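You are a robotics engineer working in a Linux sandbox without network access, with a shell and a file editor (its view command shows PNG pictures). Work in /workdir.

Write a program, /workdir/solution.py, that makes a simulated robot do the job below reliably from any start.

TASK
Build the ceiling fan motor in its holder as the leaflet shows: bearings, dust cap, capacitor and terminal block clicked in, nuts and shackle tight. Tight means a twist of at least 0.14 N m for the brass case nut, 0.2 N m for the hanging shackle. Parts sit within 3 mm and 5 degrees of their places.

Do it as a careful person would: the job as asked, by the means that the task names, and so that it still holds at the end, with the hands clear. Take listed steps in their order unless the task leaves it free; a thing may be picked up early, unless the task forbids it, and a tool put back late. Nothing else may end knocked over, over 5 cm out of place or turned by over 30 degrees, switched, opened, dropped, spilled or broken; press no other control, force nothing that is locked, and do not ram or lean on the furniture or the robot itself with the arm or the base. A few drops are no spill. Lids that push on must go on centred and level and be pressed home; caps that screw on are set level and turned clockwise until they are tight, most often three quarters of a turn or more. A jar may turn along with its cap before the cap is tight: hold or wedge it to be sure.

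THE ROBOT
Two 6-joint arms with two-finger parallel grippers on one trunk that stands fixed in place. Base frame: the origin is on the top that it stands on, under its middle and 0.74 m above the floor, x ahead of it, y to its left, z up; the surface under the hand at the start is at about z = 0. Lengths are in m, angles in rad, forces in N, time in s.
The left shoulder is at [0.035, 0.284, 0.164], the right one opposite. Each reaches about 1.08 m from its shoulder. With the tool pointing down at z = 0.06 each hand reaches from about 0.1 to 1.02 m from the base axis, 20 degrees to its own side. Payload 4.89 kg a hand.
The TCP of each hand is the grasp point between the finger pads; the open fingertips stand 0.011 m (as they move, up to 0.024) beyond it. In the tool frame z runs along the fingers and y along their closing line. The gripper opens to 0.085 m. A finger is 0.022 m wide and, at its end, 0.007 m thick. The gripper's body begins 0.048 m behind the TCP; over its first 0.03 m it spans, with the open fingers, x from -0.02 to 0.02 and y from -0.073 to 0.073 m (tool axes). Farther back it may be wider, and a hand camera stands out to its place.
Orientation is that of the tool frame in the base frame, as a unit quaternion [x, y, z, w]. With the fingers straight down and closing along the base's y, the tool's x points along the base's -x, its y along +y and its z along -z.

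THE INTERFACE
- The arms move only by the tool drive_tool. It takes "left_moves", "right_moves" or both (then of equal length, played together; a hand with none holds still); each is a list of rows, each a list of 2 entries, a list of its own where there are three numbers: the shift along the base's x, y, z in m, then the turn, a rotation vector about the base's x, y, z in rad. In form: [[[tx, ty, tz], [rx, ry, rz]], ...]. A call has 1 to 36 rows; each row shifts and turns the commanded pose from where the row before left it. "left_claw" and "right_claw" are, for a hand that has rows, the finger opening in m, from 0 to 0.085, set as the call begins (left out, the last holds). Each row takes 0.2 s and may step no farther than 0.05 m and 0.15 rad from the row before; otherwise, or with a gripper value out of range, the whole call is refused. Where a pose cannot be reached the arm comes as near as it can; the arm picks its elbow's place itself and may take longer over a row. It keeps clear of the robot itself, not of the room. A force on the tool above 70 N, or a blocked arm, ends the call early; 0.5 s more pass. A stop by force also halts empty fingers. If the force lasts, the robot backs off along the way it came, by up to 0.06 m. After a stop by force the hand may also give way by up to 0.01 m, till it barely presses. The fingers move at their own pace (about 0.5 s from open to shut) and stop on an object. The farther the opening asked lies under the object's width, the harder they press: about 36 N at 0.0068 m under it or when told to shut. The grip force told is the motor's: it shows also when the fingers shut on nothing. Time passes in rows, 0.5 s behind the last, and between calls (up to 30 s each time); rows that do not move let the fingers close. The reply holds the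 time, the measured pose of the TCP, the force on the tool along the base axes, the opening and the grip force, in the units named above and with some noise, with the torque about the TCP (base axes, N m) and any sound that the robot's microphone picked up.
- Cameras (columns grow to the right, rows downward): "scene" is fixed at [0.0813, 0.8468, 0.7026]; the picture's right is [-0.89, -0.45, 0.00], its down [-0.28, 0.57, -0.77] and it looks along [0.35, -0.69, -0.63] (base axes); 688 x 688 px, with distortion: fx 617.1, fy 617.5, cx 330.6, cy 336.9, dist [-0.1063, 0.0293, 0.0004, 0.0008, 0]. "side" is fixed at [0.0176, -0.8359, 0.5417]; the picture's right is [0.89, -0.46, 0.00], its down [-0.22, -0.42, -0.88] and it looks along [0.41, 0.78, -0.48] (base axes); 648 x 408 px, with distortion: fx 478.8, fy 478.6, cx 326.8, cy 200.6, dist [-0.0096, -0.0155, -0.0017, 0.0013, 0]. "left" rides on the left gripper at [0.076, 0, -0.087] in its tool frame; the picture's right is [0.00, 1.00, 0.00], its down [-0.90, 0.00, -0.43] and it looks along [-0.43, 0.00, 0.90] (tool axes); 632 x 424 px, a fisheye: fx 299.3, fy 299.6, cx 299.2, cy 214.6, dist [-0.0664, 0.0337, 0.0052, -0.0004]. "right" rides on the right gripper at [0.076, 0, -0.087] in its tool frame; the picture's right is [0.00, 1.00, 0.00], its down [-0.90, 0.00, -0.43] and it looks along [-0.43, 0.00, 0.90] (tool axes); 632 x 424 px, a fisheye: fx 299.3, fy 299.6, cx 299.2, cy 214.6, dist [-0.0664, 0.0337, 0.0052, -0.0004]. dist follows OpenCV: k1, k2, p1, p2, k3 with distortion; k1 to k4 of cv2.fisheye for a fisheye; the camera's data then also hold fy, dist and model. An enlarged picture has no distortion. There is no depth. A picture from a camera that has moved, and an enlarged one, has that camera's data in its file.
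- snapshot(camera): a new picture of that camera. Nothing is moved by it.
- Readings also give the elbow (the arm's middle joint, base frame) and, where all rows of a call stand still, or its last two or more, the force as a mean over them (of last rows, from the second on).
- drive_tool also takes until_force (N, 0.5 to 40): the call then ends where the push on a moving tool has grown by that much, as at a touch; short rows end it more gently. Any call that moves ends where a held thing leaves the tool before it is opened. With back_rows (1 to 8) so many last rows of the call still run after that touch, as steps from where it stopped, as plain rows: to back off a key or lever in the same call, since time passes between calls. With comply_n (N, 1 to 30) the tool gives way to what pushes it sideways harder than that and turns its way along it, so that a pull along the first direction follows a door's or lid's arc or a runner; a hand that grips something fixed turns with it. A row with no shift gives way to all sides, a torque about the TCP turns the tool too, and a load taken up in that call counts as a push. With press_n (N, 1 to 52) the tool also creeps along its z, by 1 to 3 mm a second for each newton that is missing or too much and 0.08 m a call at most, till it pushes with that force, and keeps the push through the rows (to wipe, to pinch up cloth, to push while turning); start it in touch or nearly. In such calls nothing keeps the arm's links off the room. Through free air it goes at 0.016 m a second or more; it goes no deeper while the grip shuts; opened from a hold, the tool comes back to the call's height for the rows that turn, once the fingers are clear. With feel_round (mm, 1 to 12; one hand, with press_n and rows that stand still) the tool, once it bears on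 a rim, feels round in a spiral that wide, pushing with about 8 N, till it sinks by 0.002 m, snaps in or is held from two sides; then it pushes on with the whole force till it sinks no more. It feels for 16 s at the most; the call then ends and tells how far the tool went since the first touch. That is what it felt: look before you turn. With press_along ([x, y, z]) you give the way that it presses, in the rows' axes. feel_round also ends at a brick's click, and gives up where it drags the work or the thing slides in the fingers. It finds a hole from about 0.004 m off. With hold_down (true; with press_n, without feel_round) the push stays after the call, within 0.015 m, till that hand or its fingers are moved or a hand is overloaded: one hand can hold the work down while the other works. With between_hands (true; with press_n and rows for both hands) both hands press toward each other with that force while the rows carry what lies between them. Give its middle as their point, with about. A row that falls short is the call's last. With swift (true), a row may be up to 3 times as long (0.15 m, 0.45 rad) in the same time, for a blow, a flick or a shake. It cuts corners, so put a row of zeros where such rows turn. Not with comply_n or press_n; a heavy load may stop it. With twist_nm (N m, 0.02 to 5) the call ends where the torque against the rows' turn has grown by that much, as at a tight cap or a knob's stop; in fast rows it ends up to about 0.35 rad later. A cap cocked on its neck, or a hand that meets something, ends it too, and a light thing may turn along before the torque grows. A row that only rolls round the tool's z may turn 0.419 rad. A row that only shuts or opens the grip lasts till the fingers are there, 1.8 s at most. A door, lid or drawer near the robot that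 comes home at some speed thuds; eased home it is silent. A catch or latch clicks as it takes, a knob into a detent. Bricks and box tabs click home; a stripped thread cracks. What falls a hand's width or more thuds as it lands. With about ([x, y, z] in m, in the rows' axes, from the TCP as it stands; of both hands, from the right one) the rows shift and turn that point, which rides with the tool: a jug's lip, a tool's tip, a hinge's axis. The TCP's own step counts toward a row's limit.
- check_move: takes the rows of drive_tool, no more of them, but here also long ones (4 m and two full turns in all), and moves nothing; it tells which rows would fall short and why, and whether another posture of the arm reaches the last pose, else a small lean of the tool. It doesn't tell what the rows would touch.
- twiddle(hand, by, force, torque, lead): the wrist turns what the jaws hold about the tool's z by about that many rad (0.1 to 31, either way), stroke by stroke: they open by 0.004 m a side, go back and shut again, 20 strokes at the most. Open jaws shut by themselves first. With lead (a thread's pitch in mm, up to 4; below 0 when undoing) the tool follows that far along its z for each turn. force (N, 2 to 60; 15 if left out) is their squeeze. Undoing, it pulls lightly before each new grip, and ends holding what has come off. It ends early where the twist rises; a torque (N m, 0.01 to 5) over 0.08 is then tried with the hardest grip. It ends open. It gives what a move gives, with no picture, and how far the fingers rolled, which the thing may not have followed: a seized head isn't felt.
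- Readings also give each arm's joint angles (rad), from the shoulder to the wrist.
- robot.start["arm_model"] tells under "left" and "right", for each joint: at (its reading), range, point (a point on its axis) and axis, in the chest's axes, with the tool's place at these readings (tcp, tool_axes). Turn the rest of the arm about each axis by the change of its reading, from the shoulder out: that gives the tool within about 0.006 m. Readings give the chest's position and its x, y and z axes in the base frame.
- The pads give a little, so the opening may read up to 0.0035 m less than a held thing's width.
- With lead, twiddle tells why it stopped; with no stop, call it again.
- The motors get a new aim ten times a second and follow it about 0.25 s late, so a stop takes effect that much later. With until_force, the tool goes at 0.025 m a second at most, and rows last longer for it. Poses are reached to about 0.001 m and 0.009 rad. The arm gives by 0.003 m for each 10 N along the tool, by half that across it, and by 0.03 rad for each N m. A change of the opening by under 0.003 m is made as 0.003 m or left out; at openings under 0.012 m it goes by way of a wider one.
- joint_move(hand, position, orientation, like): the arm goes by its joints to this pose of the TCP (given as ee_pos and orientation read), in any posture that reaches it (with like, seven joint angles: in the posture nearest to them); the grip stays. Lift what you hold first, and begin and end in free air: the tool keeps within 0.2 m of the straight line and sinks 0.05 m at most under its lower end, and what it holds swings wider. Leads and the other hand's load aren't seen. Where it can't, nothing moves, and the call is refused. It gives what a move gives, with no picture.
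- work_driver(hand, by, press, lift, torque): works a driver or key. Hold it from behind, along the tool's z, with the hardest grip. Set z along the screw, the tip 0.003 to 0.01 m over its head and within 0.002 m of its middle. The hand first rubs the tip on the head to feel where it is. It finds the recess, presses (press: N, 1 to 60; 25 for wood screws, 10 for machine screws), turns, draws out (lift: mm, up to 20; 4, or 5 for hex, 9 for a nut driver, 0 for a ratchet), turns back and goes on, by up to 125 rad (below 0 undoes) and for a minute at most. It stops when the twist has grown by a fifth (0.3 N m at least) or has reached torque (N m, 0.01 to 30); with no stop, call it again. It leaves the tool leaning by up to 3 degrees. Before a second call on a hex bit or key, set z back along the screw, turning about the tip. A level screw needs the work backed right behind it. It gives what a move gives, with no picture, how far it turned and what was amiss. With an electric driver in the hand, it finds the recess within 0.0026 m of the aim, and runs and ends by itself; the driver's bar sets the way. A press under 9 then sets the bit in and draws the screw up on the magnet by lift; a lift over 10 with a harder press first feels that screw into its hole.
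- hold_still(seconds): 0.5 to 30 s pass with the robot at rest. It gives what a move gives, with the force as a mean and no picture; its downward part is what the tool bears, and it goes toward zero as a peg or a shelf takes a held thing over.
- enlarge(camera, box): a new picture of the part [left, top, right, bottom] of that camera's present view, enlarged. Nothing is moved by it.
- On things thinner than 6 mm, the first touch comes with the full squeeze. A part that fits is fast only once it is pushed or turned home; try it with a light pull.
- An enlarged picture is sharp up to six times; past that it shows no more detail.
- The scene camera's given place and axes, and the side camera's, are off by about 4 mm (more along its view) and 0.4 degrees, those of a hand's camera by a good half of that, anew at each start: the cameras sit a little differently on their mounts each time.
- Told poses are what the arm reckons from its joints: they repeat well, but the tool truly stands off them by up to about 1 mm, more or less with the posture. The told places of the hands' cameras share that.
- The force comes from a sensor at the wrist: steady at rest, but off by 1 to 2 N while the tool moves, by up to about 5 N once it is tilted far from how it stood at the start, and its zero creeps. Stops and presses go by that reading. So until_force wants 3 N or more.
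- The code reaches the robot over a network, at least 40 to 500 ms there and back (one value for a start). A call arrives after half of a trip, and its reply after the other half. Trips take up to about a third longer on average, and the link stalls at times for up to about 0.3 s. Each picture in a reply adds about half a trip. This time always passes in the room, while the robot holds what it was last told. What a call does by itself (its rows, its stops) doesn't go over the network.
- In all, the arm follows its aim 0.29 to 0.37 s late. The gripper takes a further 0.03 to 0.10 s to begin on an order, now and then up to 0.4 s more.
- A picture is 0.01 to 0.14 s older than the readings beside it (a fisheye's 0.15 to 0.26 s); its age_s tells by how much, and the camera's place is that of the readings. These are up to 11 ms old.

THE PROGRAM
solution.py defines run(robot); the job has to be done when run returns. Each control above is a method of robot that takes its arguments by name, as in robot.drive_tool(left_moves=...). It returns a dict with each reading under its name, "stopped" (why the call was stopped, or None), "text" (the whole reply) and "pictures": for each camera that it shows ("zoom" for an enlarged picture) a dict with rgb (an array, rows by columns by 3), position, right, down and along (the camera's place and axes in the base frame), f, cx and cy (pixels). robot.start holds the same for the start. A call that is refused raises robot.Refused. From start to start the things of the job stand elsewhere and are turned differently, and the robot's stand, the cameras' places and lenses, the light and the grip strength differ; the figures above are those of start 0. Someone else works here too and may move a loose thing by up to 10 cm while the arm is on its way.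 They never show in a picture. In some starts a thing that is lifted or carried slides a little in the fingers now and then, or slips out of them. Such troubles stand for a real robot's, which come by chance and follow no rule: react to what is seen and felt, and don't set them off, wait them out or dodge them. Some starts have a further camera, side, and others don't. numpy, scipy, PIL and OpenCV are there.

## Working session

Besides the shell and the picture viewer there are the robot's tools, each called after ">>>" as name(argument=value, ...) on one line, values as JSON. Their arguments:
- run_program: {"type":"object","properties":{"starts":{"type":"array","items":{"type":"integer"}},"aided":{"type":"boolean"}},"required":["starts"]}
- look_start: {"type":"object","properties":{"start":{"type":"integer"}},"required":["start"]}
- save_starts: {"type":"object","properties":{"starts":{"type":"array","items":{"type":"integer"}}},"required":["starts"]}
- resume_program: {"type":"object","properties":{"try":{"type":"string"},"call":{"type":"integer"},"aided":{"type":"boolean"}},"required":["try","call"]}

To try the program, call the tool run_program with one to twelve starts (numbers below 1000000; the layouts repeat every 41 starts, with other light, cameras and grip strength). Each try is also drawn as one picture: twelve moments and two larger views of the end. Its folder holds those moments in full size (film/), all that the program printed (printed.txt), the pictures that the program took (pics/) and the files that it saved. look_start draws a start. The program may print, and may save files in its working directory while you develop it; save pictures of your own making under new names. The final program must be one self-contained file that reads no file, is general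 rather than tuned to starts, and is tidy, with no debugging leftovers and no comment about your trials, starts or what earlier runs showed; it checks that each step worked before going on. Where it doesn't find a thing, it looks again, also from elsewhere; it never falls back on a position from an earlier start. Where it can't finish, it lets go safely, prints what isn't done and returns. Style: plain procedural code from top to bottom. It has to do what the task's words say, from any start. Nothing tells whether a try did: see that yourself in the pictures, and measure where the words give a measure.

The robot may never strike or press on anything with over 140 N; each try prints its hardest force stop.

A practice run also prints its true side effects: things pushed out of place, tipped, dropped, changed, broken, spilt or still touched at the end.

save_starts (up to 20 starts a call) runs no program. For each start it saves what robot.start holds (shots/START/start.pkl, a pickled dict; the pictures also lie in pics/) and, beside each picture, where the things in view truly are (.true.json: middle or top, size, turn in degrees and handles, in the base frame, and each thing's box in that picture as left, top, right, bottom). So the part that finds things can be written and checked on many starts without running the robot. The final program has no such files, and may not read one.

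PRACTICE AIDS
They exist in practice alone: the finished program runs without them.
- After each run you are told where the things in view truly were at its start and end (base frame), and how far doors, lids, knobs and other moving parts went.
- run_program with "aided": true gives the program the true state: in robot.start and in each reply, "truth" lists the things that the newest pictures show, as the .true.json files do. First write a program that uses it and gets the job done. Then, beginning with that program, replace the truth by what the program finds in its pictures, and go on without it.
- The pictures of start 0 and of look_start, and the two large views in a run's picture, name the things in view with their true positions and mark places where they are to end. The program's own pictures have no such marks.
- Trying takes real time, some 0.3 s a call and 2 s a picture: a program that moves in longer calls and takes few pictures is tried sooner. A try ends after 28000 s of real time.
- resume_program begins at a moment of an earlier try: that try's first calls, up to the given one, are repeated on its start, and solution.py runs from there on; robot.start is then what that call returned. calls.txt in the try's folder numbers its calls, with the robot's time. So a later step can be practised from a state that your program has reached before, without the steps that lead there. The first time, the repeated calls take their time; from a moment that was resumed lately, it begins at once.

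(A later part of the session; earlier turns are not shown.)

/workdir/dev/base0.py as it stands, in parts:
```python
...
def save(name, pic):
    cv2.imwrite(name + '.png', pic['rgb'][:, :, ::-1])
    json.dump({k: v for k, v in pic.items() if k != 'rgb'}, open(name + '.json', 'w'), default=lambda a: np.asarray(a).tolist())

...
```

```bash
cd /workdir && sed -n 120,200p src/70_handle.py; grep -n "no room" src/*.py; ls -t runs/063_start105/pics | head -20; ls runs/063_start105/pics | sort -n | tail -12
```

```text
        F = slid
    if thing['kind'] == 'sleeve' and match(form, F, [pic]) < 0.45:
        thing['slipped'] = True
        holding(hand)
    thing['grip'] = inverse(tool(hand)) @ (turned_to_marks('holes', F, [pic], 5) if thing['kind'] == 'cover' else F)
    return F is slid or match(form, F, [pic]) < 0.25


def carrying(hand, T):
    """The pose of the tool that puts the part it holds at this pose."""
    return T @ inverse(W['held'][hand]['grip'])


def let_go(hand):
    """Opens the fingers and notes where the part is."""
    thing = W['held'].pop(hand)
    thing['T'] = tool(hand) @ thing['grip']
    set_fingers(hand, thing['wide'])
    return thing


def within_room(hand, goals):
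    """Of the (cost, pose) goals for the held part the best that the hand has room for; None if there is none."""
    thing = W['held'][hand]
    T = best_goal(hand, dict(G=inverse(thing['grip']), width=thing['width']), goals, scene(hand))[1]
    return None if T is None else T @ thing['grip']


def landing(hand, T):
    """The pose T for setting the held part down or, if the hand has no room there, one turned from it or at a free place.

    None if there is no such pose."""
    thing = W['held'][hand]
    middle, shifts = moved(T, form_of(thing)['middle']), [(0, np.zeros(3))]
    if thing['kind'] not in ('washer', 'stator'):
        foot = np.r_[middle[:2], moved(T, form_of(thing)['cloud'])[:, 2].min()]
        shifts += [(2 + cost, spot - foot) for cost, spot in free_spots(thing)[hand]]
    return within_room(hand, [(cost + 4 * abs(yaw), shifted(turned(T, yaw * UP, middle), shift))
                              for cost, shift in shifts for yaw in np.arange(-3, 3.1, 0.5)])


def set_down(hand, T):
    """Sets the held part down at the pose T, or near it if it has slid in the fingers."""
    thing = W['held'][hand]
    travel(hand, carrying(hand, shifted(T, 0.03 * UP)))
    slid = look_in_hand(hand)
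    if slid:
        place = landing(hand, T)
        T, thing['grip'] = (T, thing['taken']) if place is None else (place, thing['grip'])
        travel(hand, carrying(hand, shifted(T, 0.03 * UP)))
    if lower(hand, carrying(hand, shifted(T, (0.014 if slid else 0.006) * UP)), 5, 0.003) > 0.002:
        W['things'].append(dict(kind='lump', T=frame(moved(T, form_of(thing)['middle']) * (1, 1, 0))))
        raise Trouble('something lies in the way')
    lower(hand, carrying(hand, shifted(T, -0.004 * UP)), 3.5, 0.001)
    log('set down', mm(tool(hand)[2, 3] - carrying(hand, T)[2, 3]))
    let_go(hand)
    thing.update(T=T, sure=False)
    rise(hand, hover_height(thing, tool(hand), thing['wide']))


def way_out(thing):
    """The short way over the bench that takes the part into the most open room."""
    cloud, points = thinned(cloud_of(thing), 150), scene('right', [thing])['points'].T
    tree = cKDTree(points[points[:, 2] > cloud[:, 2].min() + 0.001])

    def room(way):
        stages = [cloud + share * way for share in (0.1, 0.3, 0.6, 1)]
        return sum(np.sqrt(max(0, min(tree.query(stage)[0].min(), W['wall'] - stage[:, 0].max()))) for stage in stages)

    return max((0.035 * level(angle) for angle in np.radians(range(0, 360, 15))), key=room)


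def drag_out(thing):
    """Drags a low part that cannot be gripped into the open, with the shut fingers on its top. Tells whether there was a way to."""
    cloud, boxes, way, options = cloud_of(thing), hand_boxes(0.), way_out(thing), []
    crest = cloud[cloud[:, 2] > cloud[:, 2].max() - 0.0005]
    top = crest[np.argmin(norm(crest - crest.mean(0) - 0.15 * way))]
    leans = [np.zeros(3)] + [lean * level(side * np.pi / 2) for lean in (0.35, 0.7, 0.95) for side in range(4)]
    for hand, cost in hand_costs(top).items():
        around = scene(hand, [thing], 1)
        for yaw, lean in product(np.radians(range(0, 360, 30)), leans):
src/70_handle.py:149:    """The pose T for setting the held part down or, if the hand has no room there, one turned from it or at a free place.
src/80_fit.py:285:            raise Trouble('no room to turn the nut')
src/80_fit.py:309:        raise Trouble('no room to turn the shackle')
src/90_job.py:78:            raise Trouble(f'the fingers have no room at the {kind}')
000_left.json
000_left.png
000_right.json
000_right.png
000_scene.json
000_scene.png
000_side.json
000_side.png
013_zoom.json
013_zoom.png
017_zoom.json
017_zoom.png
022_zoom.json
022_zoom.png
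027_zoom.json
027_zoom.png
033_zoom.json
033_zoom.png
038_zoom.json
038_zoom.png
1136_zoom.json
1136_zoom.png
1139_zoom.json
1139_zoom.png
1142_zoom.json
1142_zoom.png
1145_zoom.json
1145_zoom.png
1148_zoom.json
1148_zoom.png
1151_zoom.json
1151_zoom.png
```

```bash
cd /workdir && grep -n "def survey_again" -A45 src/*.py | head -120; cat src/9*.py | head -150
```

```text
src/90_job.py:198:def survey_again():
src/90_job.py-199-    """Finds all loose parts anew."""
src/90_job.py-200-    pics = survey_pictures()
src/90_job.py-201-    W['things'] = [thing for thing in W['things'] if not thing.get('loose') or 'home' in thing]
src/90_job.py-202-    add_found([kind for index, kind in enumerate(PARTS) if len(known(kind)) <= PARTS[:index].count(kind)], pics)
src/90_job.py-203-
src/90_job.py-204-
src/90_job.py-205-def unfitted():
src/90_job.py-206-    return [kind for index, kind in enumerate(PARTS) if len(fitted(kind)) <= PARTS[:index].count(kind)]
src/90_job.py-207-
src/90_job.py-208-
src/90_job.py-209-def withdraw():
src/90_job.py-210-    for hand in HANDS:
src/90_job.py-211-        make_way(hand, 0)
src/90_job.py-212-
src/90_job.py-213-
src/90_job.py-214-def run(robot):
src/90_job.py-215-    begin(robot)
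src/90_job.py-216-    try:
src/90_job.py-217-        persist(3, survey)
src/90_job.py-218-        for kind in PARTS:
src/90_job.py-219-            try:
src/90_job.py-220-                persist(4, fit_part, kind)
src/90_job.py-221-            except Lost:
src/90_job.py-222-                persist(2, survey_again)
src/90_job.py-223-                persist(4, fit_part, kind)
src/90_job.py-224-    except Lost as reason:
src/90_job.py-225-        print(f"Stopped, because {reason}. Not fitted: {', '.join(unfitted())}.")
src/90_job.py-226-    else:
src/90_job.py-227-        print('The motor is built.')
src/90_job.py-228-    try:
src/90_job.py-229-        persist(3, withdraw)
src/90_job.py-230-    except Lost as reason:
src/90_job.py-231-        print(f'The hands are not parked, because {reason}.')


# ---------------------------------------------------------------- the job

PARTS = ['red bearing', 'rotor ring', 'stator', 'spacer', 'cover', 'washer', 'washer', 'washer', 'nut', 'nut', 'nut',
         'blue bearing', 'dust cap', 'carrier plate', 'terminal block', 'capacitor', 'sleeve', 'canopy', 'shackle']


def pocket_in_reach(plate, side, arounds):
    """Tells whether an arm can lean in to the pocket on this side of the carrier plate, with the plate at this pose."""
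    out = side * plate[:3, 0]
    poses = [frame(plate[:3, 3] + 0.03 * UP + 0.036 * out, downward(heading(-lean * out), lean)) for lean in (0.6, -0.6)]
    return any(arm_cost(hand, T, hand_boxes(0.04), arounds[hand], 0.09) < 0.3 for hand, T in product(HANDS, poses))


def plan_fit(thing, target):
    """A plan to take the part from where it lies straight onto its target; None if there is none."""
    kind = thing['kind']
    goals = [(0, seat(kind, target, FITS[kind][4], yaw)) for yaw in yaws_for(kind)]
    if kind == 'washer':
        goals += [(1, seat(kind, target, FITS[kind][3] - 0.2, yaw)) for yaw in np.radians(range(0, 360, 5))]
    if kind == 'carrier plate':
        arounds = {hand: scene(hand, [thing], 0) for hand in HANDS}
        goals = [(sum(3 * (not pocket_in_reach(goal, side, arounds)) for side in (1, -1)), goal) for _, goal in goals]

    def goals_for(hand, grip, around):
        if kind in THREADS:
            return [(3 / (0.1 + sum(window(hand, goal @ grip['G'], grip['width'], around))), goal) for _, goal in goals[::2]]
        return goals

    return plan_grip(thing, goals_for, True)


def burdens(thing):
    """The loose parts that lie or lean on the thing."""
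    tree, top = cKDTree(cloud_of(thing)[:, :2]), middle_of(thing)[2]
    return [other for other in neighbours(thing, 0.006) if cloud_of(other)[:, 2].min() > top - 0.004
            and tree.query(middle_of(other)[:2])[0] < 0.012
            or 0.2 < abs(other['T'][2, 2]) < 0.98 and cloud_of(other)[:, 2].max() > cloud_of(thing)[:, 2].max()]


def move_away(thing):
    """Sets a part down where it is free. Tells whether there was a way to."""
    plan = plan_perch(thing) if thing['kind'] == 'washer' else plan_move(thing)
    if plan:
        log('move', thing['kind'], [plan[k] for k in ('hand', 'park', 'lean')], round(plan['cost'], 2), mm(plan['goal'][:3, 3]))
        W['misses'].append(plan['T'] @ plan['G'])
        pick_up(thing, plan)
        set_down(plan['hand'], plan['goal'])
        W['misses'].pop()
    return plan is not None


def free_up(thing):
    """Moves a part that cannot be fitted as it lies, or else what crowds it. Tells whether there was a way to."""
    perched = thing['kind'] == 'washer' and any(norm(middle_of(thing) - spot) < 0.003 for spot in W['perches'])
    if tilt_of(thing['T']) < 0.1:
        W['awkward'].append(middle_of(thing))
    return (not perched and move_away(thing)
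            or any(confirmed(other, other['kind']) and move_away(other) for other in crowd_round(thing))
            or (move_away(thing) if perched else drag_out(thing)))


def bring(kind):
    """Puts the next part of this kind in its place, after clearing it and standing it up if need be. Gives the part."""
    for _ in range(6):
        thing, target = locate(kind), target_for(kind)
        thing['chosen'] = 2
        log('located', kind, DEV['n'] - 1, round(thing['score'], 2), mm(middle_of(thing)), deg(tilt_of(thing['T'])))
        if any(confirmed(other, other['kind']) and any(other is burden for burden in burdens(thing)) and move_away(other)
               for other in neighbours(thing, 0.006)):
            continue
        plan = plan_fit(thing, target)
        if plan:
            break
        if not free_up(thing):
            thing['chosen'] = -2
            raise Trouble(f'the fingers have no room at the {kind}')
    else:
        raise Trouble(f'the {kind} cannot be stood up')
    hand, yaw = plan['hand'], heading((inverse(target['T']) @ plan['goal'])[:3, 0])
    log('plan', [plan[k] for k in ('hand', 'park', 'lean')], round(plan['cost'], 2), deg(yaw))
    W['misses'].append(plan['T'] @ plan['G'])
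    make_way(hand, plan['park'])
    take_aim(hand, seat(kind, target, FITS[kind][1], yaw) @ plan['G'], target)
    pick_up(thing, plan)
    W['heard'] = False
    thing.update(home=seat(kind, target, FITS[kind][5], yaw), hold=seat(kind, target, FITS[kind][4], yaw) @ plan['G'],
                 plan=plan, fast=kind not in (*THREADS, *CLICKS), returns=0)
    insert(hand, kind, target, yaw)
    W['misses'].pop()
    checkpoint(kind.split()[0] + '_in')
    return thing


def come_back(thing):
    """Takes the open hand back to where it let go of the part."""
    hand, T = thing['plan']['hand'], thing['hold']
    thing['returns'] += 1
    make_way(hand, thing['plan']['park'])
    travel(hand, lookouts(hand, T)[1], claw=thing['wide'])
    if thing['kind'] == 'nut' and lower(hand, T, 6) > 0.002:
        raise Trouble('the fingers met something at the nut')


def fit_part(kind):
    """Fits the next part of this kind. If one is in its place already from an attempt before, goes on with that."""
    thing = next((thing for thing in known(kind) if thing.get('loose') and 'home' in thing), None)
    state = 'gone'
    if thing:
        thing['T'] = thing['home']
        state = verdict(thing, close_ups(thing, form_of(thing)['size'] + 0.012))
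        log('second look', state)
    if state != 'home' or not thing['fast']:
        if state != 'gone' and (kind in THREADS or kind in CLICKS and (state == 'home' or thing['returns'] < 2)):
            come_back(thing)
        else:
            if thing:
                del thing['home']
            thing = bring(kind)
        make_fast(thing['plan']['hand'], thing)
        if step_back(thing['plan']['hand'], thing) != 'home':
            raise Trouble(f'the {kind} does not sit in its place')
    thing['loose'] = False
    print(f'The {kind} is fitted' + (f", tight at {thing['twist']:.2f} N m." if kind in THREADS else '.'))


def back_off(hand):
    """Lifts the hand, with what it holds, straight up till it is clear of things. Tells whether it was held back."""
    boxes, around, held = hand_boxes(opening(hand)), scene(hand), W['held'].get(hand)
    W['aim'][hand], load = tool(hand), load_of(hand)
    for height in np.arange(0, 0.2, 0.01):
        T = shifted(W['aim'][hand], height * UP)
        if room_at(T, boxes, around, load) > 0.015 or arm_room(hand, T, boxes, around) is None:
            break
    heavy = held and held['kind'] in ('rotor ring', 'stator')
    return bool(height and (rise(hand, 0.003) or glide(hand, T, 0.004, until_force=25 if heavy else 10)))


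def put_back(hand):
    """Sets what the hand holds down where it came from, or else lets it go on whatever is below."""
    thing = W['held'][hand]
    try:
        thing['grip'] = thing['taken']
        place = landing(hand, thing['T'])
        set_down(hand, thing['T'] if place is None else place)
    except Missing:
        raise
    except Trouble:
        lower(hand, shifted(tool(hand), -0.25 * UP), 5, 0.004)
```

```bash
cd /workdir && python - <<'E'
from PIL import Image, ImageDraw
import glob,os,re
fs=sorted(glob.glob('runs/063_start105/pics/*.png'),key=lambda f:int(os.path.basename(f).split('_')[0]))
print([os.path.basename(f) for f in fs[-24:]])
sel=fs[-12:]
W=Image.new('RGB',(1600,1200))
for i,f in enumerate(sel):
    im=Image.open(f).convert('RGB'); im.thumbnail((400,400))
    ImageDraw.Draw(im).text((4,4),os.path.basename(f),fill=(255,255,0))
    W.paste(im,((i%4)*400,(i//4)*400))
W.save('/tmp/last105.png')
E
tail -30 runs/063_start105/calls.txt | cut -c1-200
```

```text
['1059_zoom.png', '1063_zoom.png', '1066_zoom.png', '1069_zoom.png', '1076_zoom.png', '1080_zoom.png', '1084_zoom.png', '1090_zoom.png', '1094_zoom.png', '1098_zoom.png', '1104_zoom.png', '1108_zoom.png', '1112_zoom.png', '1118_zoom.png', '1122_zoom.png', '1126_zoom.png', '1130_zoom.png', '1133_zoom.png', '1136_zoom.png', '1139_zoom.png', '1142_zoom.png', '1145_zoom.png', '1148_zoom.png', '1151_zoom.png']
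1059 2047.4 s drive_tool
1060 2047.7 s enlarge
1061 2059.0 s check_move
1062 2064.4 s drive_tool
1063 2064.6 s enlarge
1064 2065.0 s check_move
1065 2067.2 s drive_tool
1066 2067.5 s enlarge
1067 2085.6 s check_move
1068 2087.7 s drive_tool
1069 2088.0 s enlarge
1070 2088.4 s check_move
1071 2090.6 s drive_tool
1072 2090.9 s enlarge
1073 2110.7 s check_move
1074 2112.6 s drive_tool
1075 2112.9 s enlarge
1076 2113.3 s check_move
1077 2115.5 s drive_tool
1078 2115.7 s enlarge
1079 2133.8 s check_move
1080 2136.0 s drive_tool
1081 2136.2 s enlarge
1082 2136.7 s check_move
1083 2138.8 s drive_tool
1084 2139.1 s enlarge
1085 2146.3 s check_move
1086 2152.5 s drive_tool
1087 2152.8 s check_move
1088 2156.5 s drive_tool
```

View /tmp/last105.png

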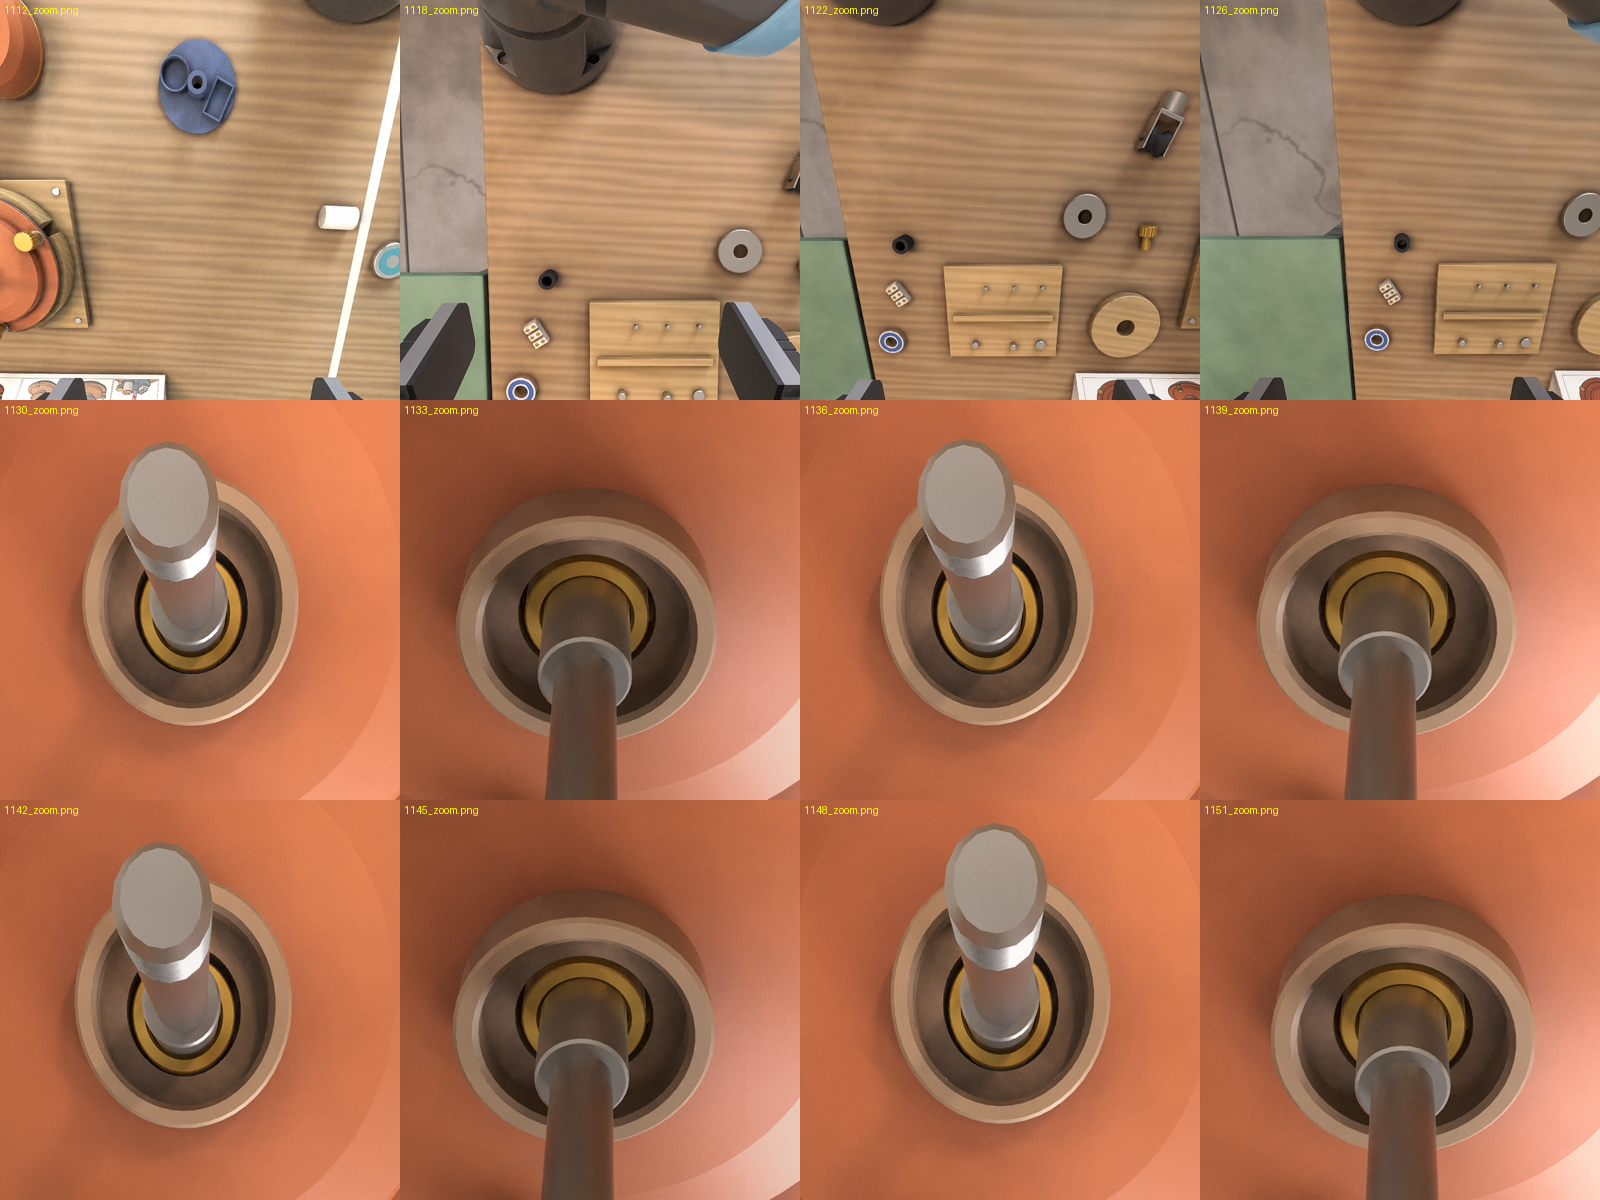

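```bash
cd /workdir && python - <<'E'
from PIL import Image, ImageDraw
import glob,os,re
fs=sorted(glob.glob('runs/063_start105/pics/*.png'),key=lambda f:int(os.path.basename(f).split('_')[0]))
sel=fs[-42:-12]
W=Image.new('RGB',(1680,1400))
for i,f in enumerate(sel):
    im=Image.open(f).convert('RGB'); im.thumbnail((280,280))
    ImageDraw.Draw(im).text((4,4),os.path.basename(f),fill=(255,255,0))
    W.paste(im,((i%6)*280,(i//6)*280))
W.save('/tmp/last105b.png')
E
ls src; grep -n "def locate" -B2 -A60 src/*.py | cut -d- -f3- | head -140
```

```text
10_arm.py
20_shapes.py
30_sight.py
35_find.py
40_move.py
50_look.py
60_grip.py
70_handle.py
80_fit.py
90_job.py


src/50_look.py:358:def locate(kind):
    """A loose part of this kind, measured from near by. If none is where it was, the bench is searched again."""
    for thing in known('spacer') if kind == 'nut' else ():
        thing['kind'] = 'nut' if thing['loose'] else 'spacer'
    for _ in range(4):
        loose = [thing for thing in known(kind) if thing.get('loose')]
        if loose:
            thing = max(loose, key=lambda thing: thing['score'] + (thing['T'][2, 2] > 0.95) + thing.get('chosen', 0))
            if confirmed(thing, kind):
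                return thing
    tried = []
    for thing in sightings(kind):
        if all(norm(middle_of(thing) - spot) > 0.008 for spot in tried):
            log('found again', kind, round(thing['score'], 2), mm(middle_of(thing)), deg(tilt_of(thing['T'])))
            tried.append(middle_of(thing))
            thing['loose'] = True
            W['things'].append(thing)
            if not inspect(thing) or accounted_for(thing):
                forget(thing)
            elif thing['kind'] == kind:
                return thing
    raise Lost(f'the {kind} cannot be found')
```

View /tmp/last105b.png

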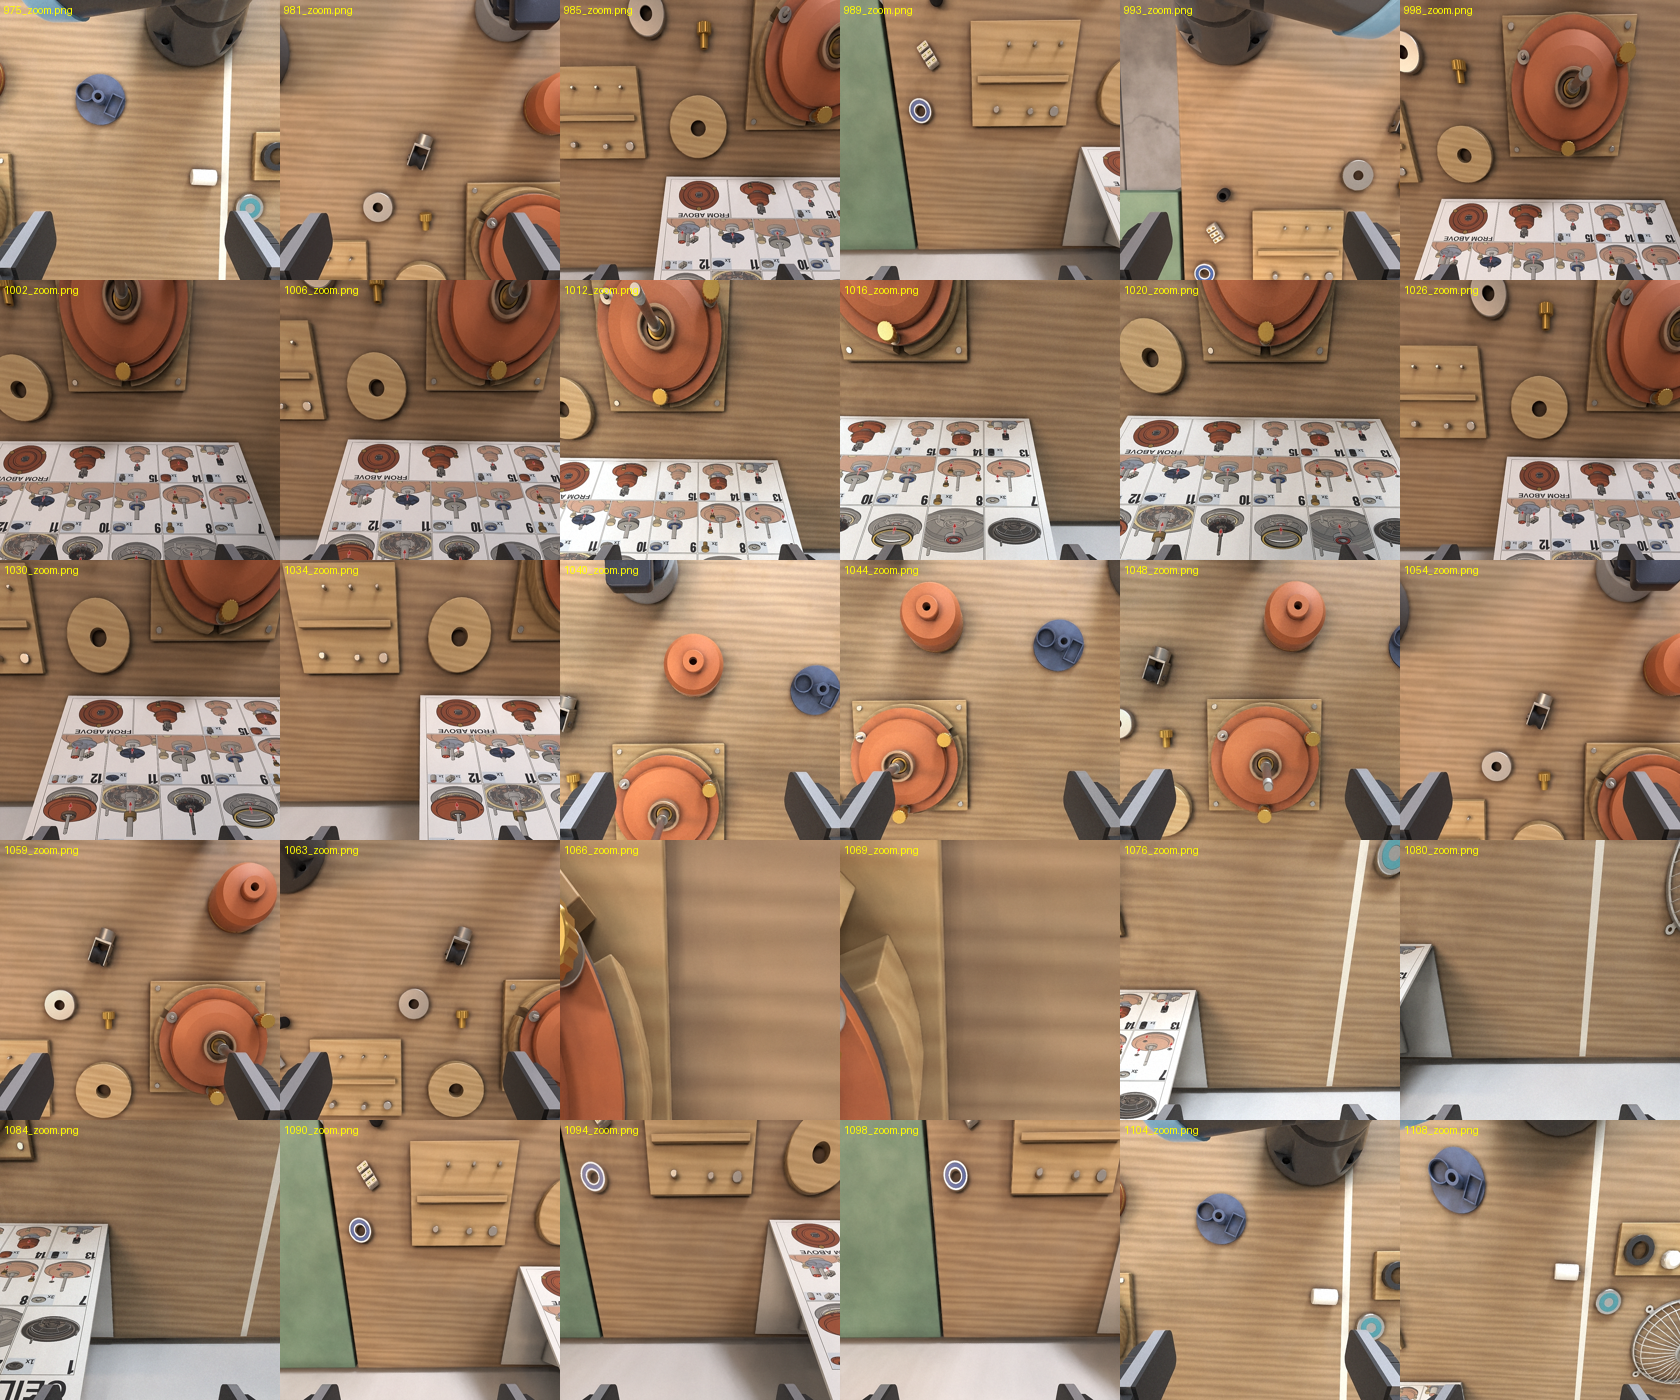

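```bash
cd /workdir && cat src/60*.py | head -330; cat build.sh; ls dev | head -80
```

```text
# ---------------------------------------------------------------- choosing a grip

# Of each part, in mm: half its width at the grip, the stretch of its height that the pads may touch and how low they
# may reach as it is fitted. Then in degrees the least, the best and the greatest lean of the hand for fitting it.
GRIPS = {'red bearing': (16, 0, 10, 5, (-30, 10, 50)),
         'rotor ring': (6.2, 3, 17, 9, (-30, 0, 30)),
         'stator': (4.9, 116, 148, 100, (-50, 0, 50)),
         'spacer': (10.7, 0, 14, 3, (-60, 40, 60)),
         'cover': (22, 25, 36.5, 26.5, (30, 40, 60)),
         'washer': (8, 0, 2, -4.5, (-20, 0, 30)),
         'nut': (9.9, 16, 28, 14, (0, 0, 0)),
         'blue bearing': (17.5, 0, 11, 5, (20, 40, 60)),
         'dust cap': (25, 0, 11, 1.5, (20, 40, 60)),
         'carrier plate': (9.4, 11, 27.8, 11.5, (0, 30, 60)),
         'terminal block': (15, 0, 11.5, 6, (-40, 0, 40)),
         'capacitor': (12.6, 18, 38, 18, (-50, 0, 50)),
         'sleeve': (9.4, 8, 27, 8, (0, 30, 60)),
         'canopy': (14.8, 56, 68, 57.5, (0, 30, 50)),
         'shackle': (16.2, 32, 53, 28, (0, 0, 0))}
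FINGER_ROOM = 0.004
STEEPEST = np.radians(62)


def stations(kind, T):
    """Where the part can be gripped: a frame whose y is the closing line, the width, and the length along z to touch."""
    half, low, high = np.array(GRIPS[kind][:3]) * MM
    middle, found = (low + high) / 2 * UP, []
    for yaw in range(0, 360, 90 if kind in ('terminal block', 'shackle') else 15):
        R = rot(np.radians(yaw) * UP)
        width = {'terminal block': 0.0154, 'shackle': 0.0266}.get(kind, 2 * half) if yaw % 180 else 2 * half
        for out in (0.0537, -0.0537) if kind == 'rotor ring' else (0,):
            found.append((frame(middle + out * R[:, 1], R), width, high - low))
    if abs(T[2, 2]) < 0.5 and kind in ('nut', 'spacer', 'sleeve', 'capacitor', 'shackle'):
        length, up = W['shapes'][kind]['height'], unit(T[2, :3] * [1, 1, 0])
        found += [(frame(length / 2 * UP, np.c_[cross(way, up), way, up]), length, 0.01) for way in (UP, -UP)]
    return found


def seat_pads(S, width, length, lean, floors, aside):
    """The tool's pose on the part that gives the pads the best touch at a station, and the length of that touch.

    floors: planes (normal, height) in the part's frame that the pads stay above. aside: where on the pads it lies."""
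    R, tip = S[:3, :3] @ downward(0, lean), finger_reach(width)
    x, z = (grid.ravel() * MM for grid in np.meshgrid([aside / MM] if aside else np.arange(-12, 12.1), np.arange(-15, 40, 0.5)))
    corners = box_corners(hand_boxes(width + 2 * FINGER_ROOM, width)[:2]).reshape(-1, 3)
    along = np.linspace(-0.5, 0.5, 25) * length
    across, depth = x[:, None] + along * np.sin(lean), tip - z[:, None] + along * np.cos(lean)
    touching = (abs(across) < 0.0095) * (depth > 0.0025) * (depth < 0.0355)
    for normal, height in floors:
        n = normal @ R
        touching *= ((corners @ n).min() - x * n[0] - z * n[2] + normal @ S[:3, 3] > height - 1e-5)[:, None]
    firm = length * np.mean(touching * np.minimum(1, 0.3 + depth / 0.008), 1)
    i = np.argmax((firm - 0.2 * abs(x) + 0.02 * z + 1) * (firm > 0))
    return frame(S[:3, 3] - R @ (x[i], 0, z[i]), R), length * touching[i].mean()


def neighbours(thing, gap):
    """The loose parts within this gap of the thing, the nearest first."""
    tree = cKDTree(cloud_of(thing))
    gaps = [(tree.query(cloud_of(other))[0].min(), other) for other in W['things'] if other.get('loose') and other is not thing]
    return [other for distance, other in sorted(gaps, key=lambda item: item[0]) if distance < gap]


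def crowd_round(thing):
    """The parts near the thing that could be moved aside."""
    return [other for other in neighbours(thing, 0.05) if other['kind'] != 'washer']


def corner_grips(washer):
    """Grips on a washer that lies flat on something: the pads' lower corners come down on that and pinch it at its widest.

    The hand leans far, unless it lacks the room and nothing can be moved aside."""
    T, grips = frame(middle_of(washer) - 0.001 * UP), []
    for yaw, lean in product(np.radians(range(0, 360, 15)), (55, 45) if crowd_round(washer) else (55, 45, 35, 20)):
        R, corner = downward(yaw, np.radians(lean)), (lean - 15) / 30 * MM * level(yaw) + 0.0015 * UP
        grips.append(dict(cost=6 - lean / 10 + 10 * abs(washer['T'][:3, 2] @ R[:, 1]), T=T, width=0.016, lean=lean, corner=True,
                          G=frame(corner - R @ (-0.011, 0, finger_reach(0.016)), R)))
    return grips


def grips_on(thing, fitting, thorough):
    """Grips on the part as it lies, each with a cost. With fitting, only those with which it can be fitted.

    With thorough, also those that take it with the pads' edges or high up."""
    kind, grips = thing['kind'], []
    floor, (least, best, most) = GRIPS[kind][3] * MM, GRIPS[kind][4]
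    ground = max(0.001, cloud_of(thing)[:, 2].min() + (floor if kind == 'washer' else 0.0015))
    rises, asides = ((0, 0.005, 0.0115), (0, -0.005, 0.005, -0.008, 0.008)) if thorough else ((0, 0.005), (0,))
    if kind == 'washer':
        rises, asides = (0, 0.0055), (-0.004,) if fitting else (0, -0.004, 0.004, -0.007, 0.007)
        grips += corner_grips(thing) if not fitting and abs(thing['T'][2, 2]) > 0.93 else []
    flipped = turned(thing['T'], thing['T'][:3, 0] * np.pi, middle_of(thing))
    for T in (thing['T'], flipped) if kind in REVERSIBLE else (thing['T'],):
        seats = {}
        for S, width, length in stations(kind, T):
            slope, lengthwise = abs(T[2, :3] @ S[:3, 1]), S[2, 2] < 0.9
            for lean in range(least, most + 1, 10) if fitting else range(-170, 181, 10):
                steep = np.pi - tilt_of(T[:3, :3] @ S[:3, :3] @ downward(0, np.radians(lean)))
                if steep > STEEPEST or slope > 0.6 or (fitting and (lengthwise or (kind == 'shackle' and width > 0.03))):
                    continue
                for rise, aside in product(rises, asides):
                    floors = [(T[2, :3], ground + rise - T[2, 3])]
                    floors += [(UP, floor if fitting else min(floor, 0.0015))] * (abs(lean) < 62 and not lengthwise)
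                    key = (lean, rise, aside, width, *np.round(T[2, :3] @ S[:3, :3], 2))
                    if key not in seats:
                        G, touch = seat_pads(S, width, length, np.radians(lean), floors, aside)
                        seats[key] = inverse(S) @ G, touch
                    G, touch = seats[key]
                    if touch > min(0.002, 0.4 * length) and not (grips and np.allclose(grips[-1]['G'], S @ G)):
                        cost = 0.3 * steep ** 2 + 2 * slope + 20 * rise + 30 * abs(aside) + 0.004 / (touch + 0.002)
                        grips.append(dict(cost=cost + 0.01 * abs(lean - best) * fitting, T=T, S=S, G=S @ G, width=width, lean=lean))
    return grips


def boxes_for(grip):
    return hand_boxes(grip['width'] + 2 * FINGER_ROOM, grip['width'])


def hover_height(thing, T, width):
    """How far the hand has to rise from its grip for the fingertips to be well above the part."""
    tips = moved(T, box_corners(hand_boxes(width)[:2]))[..., 2].min()
    return max(cloud_of(thing)[:, 2].max() - tips + 0.012, 0.03)


def crowding(room):
    """The cost of having so little room."""
    return np.inf if room < 0.0007 else 0.0015 / room


def hand_cost(T, boxes, around):
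    """The cost, for its lack of room, of the hand's coming straight down to this pose."""
    cost = 0
    for z in (0, 0.012, 0.03):
        if cost < np.inf:
            cost = max(cost, crowding(room_at(shifted(T, z * UP), boxes, around, most=0.01)))
    return cost


def arm_cost(hand, T, boxes, around, rise):
    """The cost, for its lack of room, of the arm's taking this pose and rising from it."""
    room = 0.012
    for z in (0, rise, rise / 2):
        q = joints_for(hand, shifted(T, z * UP))
        room = min(room, arm_room(hand, shifted(T, z * UP), boxes, around) or 0)
        if room < 0.002:
            return np.inf
        room = min(room, 0.05 * min(*(q - JOINT_LOW), *(JOINT_HIGH - q)))
    return np.inf if room < 0.002 else 0.004 / room - 0.004 / 0.012


def boxed_in(hand, T, boxes, around):
    """Tells whether the hand can only get to this pose by winding round the robot."""
    if arm_room(hand, shifted(T, 0.1 * UP), boxes, around) and joints_for(hand, T)[0] < 1.4:
        return False
    return next(plain_ways(hand, arm_at(hand, NEUTRAL)[0], T, boxes, around), None) is None


def best_goal(hand, grip, goals, around):
    """Of the (cost, pose) goals for the part the one that suits this grip best: (cost, pose of the tool)."""
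    boxes, options, best = boxes_for(grip), [], (np.inf, None)
    for cost, goal in goals:
        T = goal @ grip['G']
        q = joints_for(hand, T)
        if q is not None:
            options.append((cost + 0.1 * abs(q[5]) + 0.1 * abs(q[4] - np.pi / 2), T))
    for cost, T in sorted(options, key=lambda option: option[0]):
        if cost + crowding(0.008) < best[0]:
            cost += hand_cost(T, boxes, around)
            cost += arm_cost(hand, T, boxes, around, 0.09) if cost < best[0] else 0
            if cost < best[0]:
                best = (cost, T)
    return best


def sidestep(thing, T):
    """How the hand moves level from its grip before it rises: not at all, unless the part lies close under an arm's foot."""
    out = min(((middle_of(thing) - SHOULDER * MIRROR[hand]) * (1, 1, 0) for hand in HANDS), key=norm)
    way = unit(cross(T[:3, 1], UP))
    return 0.025 * way * np.sign(way @ out) * (norm(out) < 0.125)


def misses_like(T):
    """How often a grip with about this pose of the tool has gone wrong."""
    return sum(norm((T - M)[:3, 3]) < 0.02 and T[:3, 2] @ M[:3, 2] > 0.9 and abs(T[:3, 1] @ M[:3, 1]) > 0.85 for M in W['misses'])


def plan_grip(thing, goals_for, fitting, thorough=False):
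    """The best hand and grip to take the part from where it lies to one of its goals; None if there is none."""
    arounds = {(hand, park): scene(hand, [thing], park) for hand in HANDS for park in range(len(PARKS))}
    own, costs = np.float32(thinned(form_of(thing)['cloud'], 1500).T), hand_costs(middle_of(thing))
    options = [(grip['cost'] + missed + costs[hand] + 0.3 * (W['parked'][OTHER[hand]] != park), hand, park, grip)
               for grip in grips_on(thing, fitting, thorough) for missed in [misses_like(grip['T'] @ grip['G'])]
               for hand, park in arounds]
    ends, best = {}, dict(cost=np.inf)
    for cost, hand, park, grip in sorted(options, key=lambda option: option[0]):
        G, T, boxes, around = grip['G'], grip['T'] @ grip['G'], boxes_for(grip), arounds[hand, park]
        key = (hand, park, *np.round(np.r_[inverse(G)[:3, 3] * 10, G[2, :3], G[0, :3] * (thing['kind'] in KEYED)], 3))
        if cost + grip.get('crowding', 0.15) + ends.get(key, (0.3,))[0] >= best['cost']:
            continue
        beside = shifted(T, sidestep(thing, T))
        if 'crowding' not in grip:
            nearly_shut = hand_boxes(grip['width'] + 2 * FINGER_ROOM, grip['width'] + 0.003)
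            grip['crowding'] = hand_cost(beside, boxes, around) if hand_gap(G, nearly_shut, own, 0.002) > 0.0005 else np.inf
            if grip['crowding'] < np.inf:
                grip['crowding'] = max(grip['crowding'], crowding(room_at(T, boxes, around, most=0.01)))
        cost += grip['crowding']
        if cost < best['cost']:
            height = hover_height(thing, T, grip['width'])
            cost += arm_cost(hand, beside, boxes, around, height) if arm_room(hand, T, boxes, around) else np.inf
        if cost < best['cost']:
            if key not in ends:
                ends[key] = best_goal(hand, grip, goals_for(hand, grip, around), around)
            if cost + ends[key][0] < best['cost'] and boxed_in(hand, shifted(beside, height * UP), boxes, around):
                cost += np.inf if fitting else 3
            if cost + ends[key][0] < best['cost']:
                best = dict(grip, hand=hand, park=park, goal=ends[key][1] @ inverse(G), cost=cost + ends[key][0])
    return best if 'hand' in best else None


def free_spots(thing):
    """For each hand the places on the bench with the most room for setting the part down."""
    tree, spots = cKDTree(scene('right', [thing])['points'][:2].T), {}
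    grid = np.array([(x, y, 0) for x in np.arange(0.2, 0.63, 0.015) for y in np.arange(-0.5, 0.45, 0.015)])
    grid = grid[[within_reach('part', spot + (0.06, 0, 0)) and within_reach('part', spot - (0, 0.05, 0))
                 and spot[0] < W['wall'] - 0.09 and all(norm(spot - bad) > 0.06 for bad in W['awkward']) for spot in grid]]
    room, edge = tree.query(grid[:, :2])[0] - form_of(thing)['size'], W['case']['T'][1, 3] + BENCH_SIDES[0]
    for hand in HANDS:
        reach = norm((grid * MIRROR[hand] - SHOULDER)[:, :2])
        cost = (0.015 / np.clip(room, 1e-4, 0.06) + 5 * np.maximum(0, abs(reach - 0.48) - 0.12) + 0.5 * norm(grid - middle_of(thing))
                + 3 * np.maximum(0, (grid * MIRROR[hand])[:, 1] - 0.1) + 6 * np.maximum(0, edge + 0.16 - grid[:, 1]))
        spots[hand] = []
        for i in np.argsort(cost):
            if len(spots[hand]) < 3 and room[i] > 0.012 and all(norm(grid[i] - spot) > 0.06 for _, spot in spots[hand]):
                spots[hand].append((cost[i], grid[i]))
    return spots


def plan_perch(washer):
    """A plan to set a washer at a free place on the tray's rail, where the pads can reach below it."""
    goals = [(0, frame(spot, rot(np.radians(yaw) * UP))) for spot in W['perches'] for yaw in range(0, 360, 15)
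             if all(norm(middle_of(other) - spot) > (0.003 if other is washer else 0.02) for other in known('washer'))]
    return plan_grip(washer, lambda *_: goals, False)


def plan_move(thing):
    """A plan to set the part down at a free place: upright, or else on its side so that it can be stood up next."""
    kind, spots, boxes = thing['kind'], free_spots(thing), hand_boxes(0.04)
    places = {}
    for hand in HANDS:
        around = scene(hand, [thing], 0)
        places[hand] = [(cost, spot, R) for cost, spot in spots[hand] for R in rest_axes(UPRIGHT, 360, 30)]
        for cost, spot, R in list(places[hand]) if len(KINDS[kind][3]) > 1 else ():
            T = frame(spot + R @ (0.025, 0, 0.025), R @ downward(0, -0.6))
            if hand_cost(T, boxes, around) + arm_cost(hand, T, boxes, around, 0.05) < 0.4 and norm(spot - middle_of(thing)) > 0.02:
                places[hand] += [(cost + 3, spot, R @ rot(ON_SIDE) @ rot(turn * UP)) for turn in (0, np.pi)]

    def goals_for(hand, grip, around):
        S = grip['S'][:3, :3]
        roll = rot(-heading(S[:, 0] if S[2, 2] > 0.9 else S[:, 2]) * UP)
        return [(cost, resting(kind, R @ roll, spot)) for cost, spot, R in places[hand]
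                if (R @ roll @ grip['G'][:3, :3])[2, 2] < -np.cos(STEEPEST) and abs(R[2] @ roll @ S[:, 1]) < 0.1]

    return plan_grip(thing, goals_for, False) or plan_grip(thing, goals_for, False, True)
#!/bin/bash
# build.sh            -> final solution.py ; build.sh dev/x.py -> dev build with hooks and that file appended
cd /workdir
if [ -z "$1" ]; then cat src/*.py | grep -vE "^\s*(log|checkpoint)\(" > solution.py; else cat src/*.py dev/hooks.py "$@" > solution.py; fi
python3 -m py_compile solution.py && wc -l solution.py
base.py
base0.py
cal.py
cal2.py
chk.pkl
common.py
drag.py
drop.py
e1.py
e10.py
e11.py
e12.py
e2.py
e20.py
e21.py
e3.py
e30.py
e31.py
e32.py
e33.py
e4.py
e5.py
e50.py
e6.py
e60.py
e61.py
e62.py
e7.py
e8.py
e9.py
ed60.py
ed61.py
ed62.py
ed63.py
ed64.py
f13.py
final_063.py
found0.pkl
found1.pkl
found10.pkl
found11.pkl
found12.pkl
found2.pkl
found3.pkl
found4.pkl
found5.pkl
found6.pkl
found7.pkl
found8.pkl
found9.pkl
go.py
go2.py
hooks.py
hough.py
kin.py
last.sh
leaflet.png
lg.sh
lib.py
m.png
m1.png
m1.py
m2.png
m2.py
m3.py
m4.py
m5.py
meas.py
mont.py
nutyaw.py
ortho.py
p70.py
p71.py
p72.py
path74.pkl
path74_0.pkl
path74_1.pkl
path74_10.pkl
path74_11.pkl
path74_12.pkl
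```

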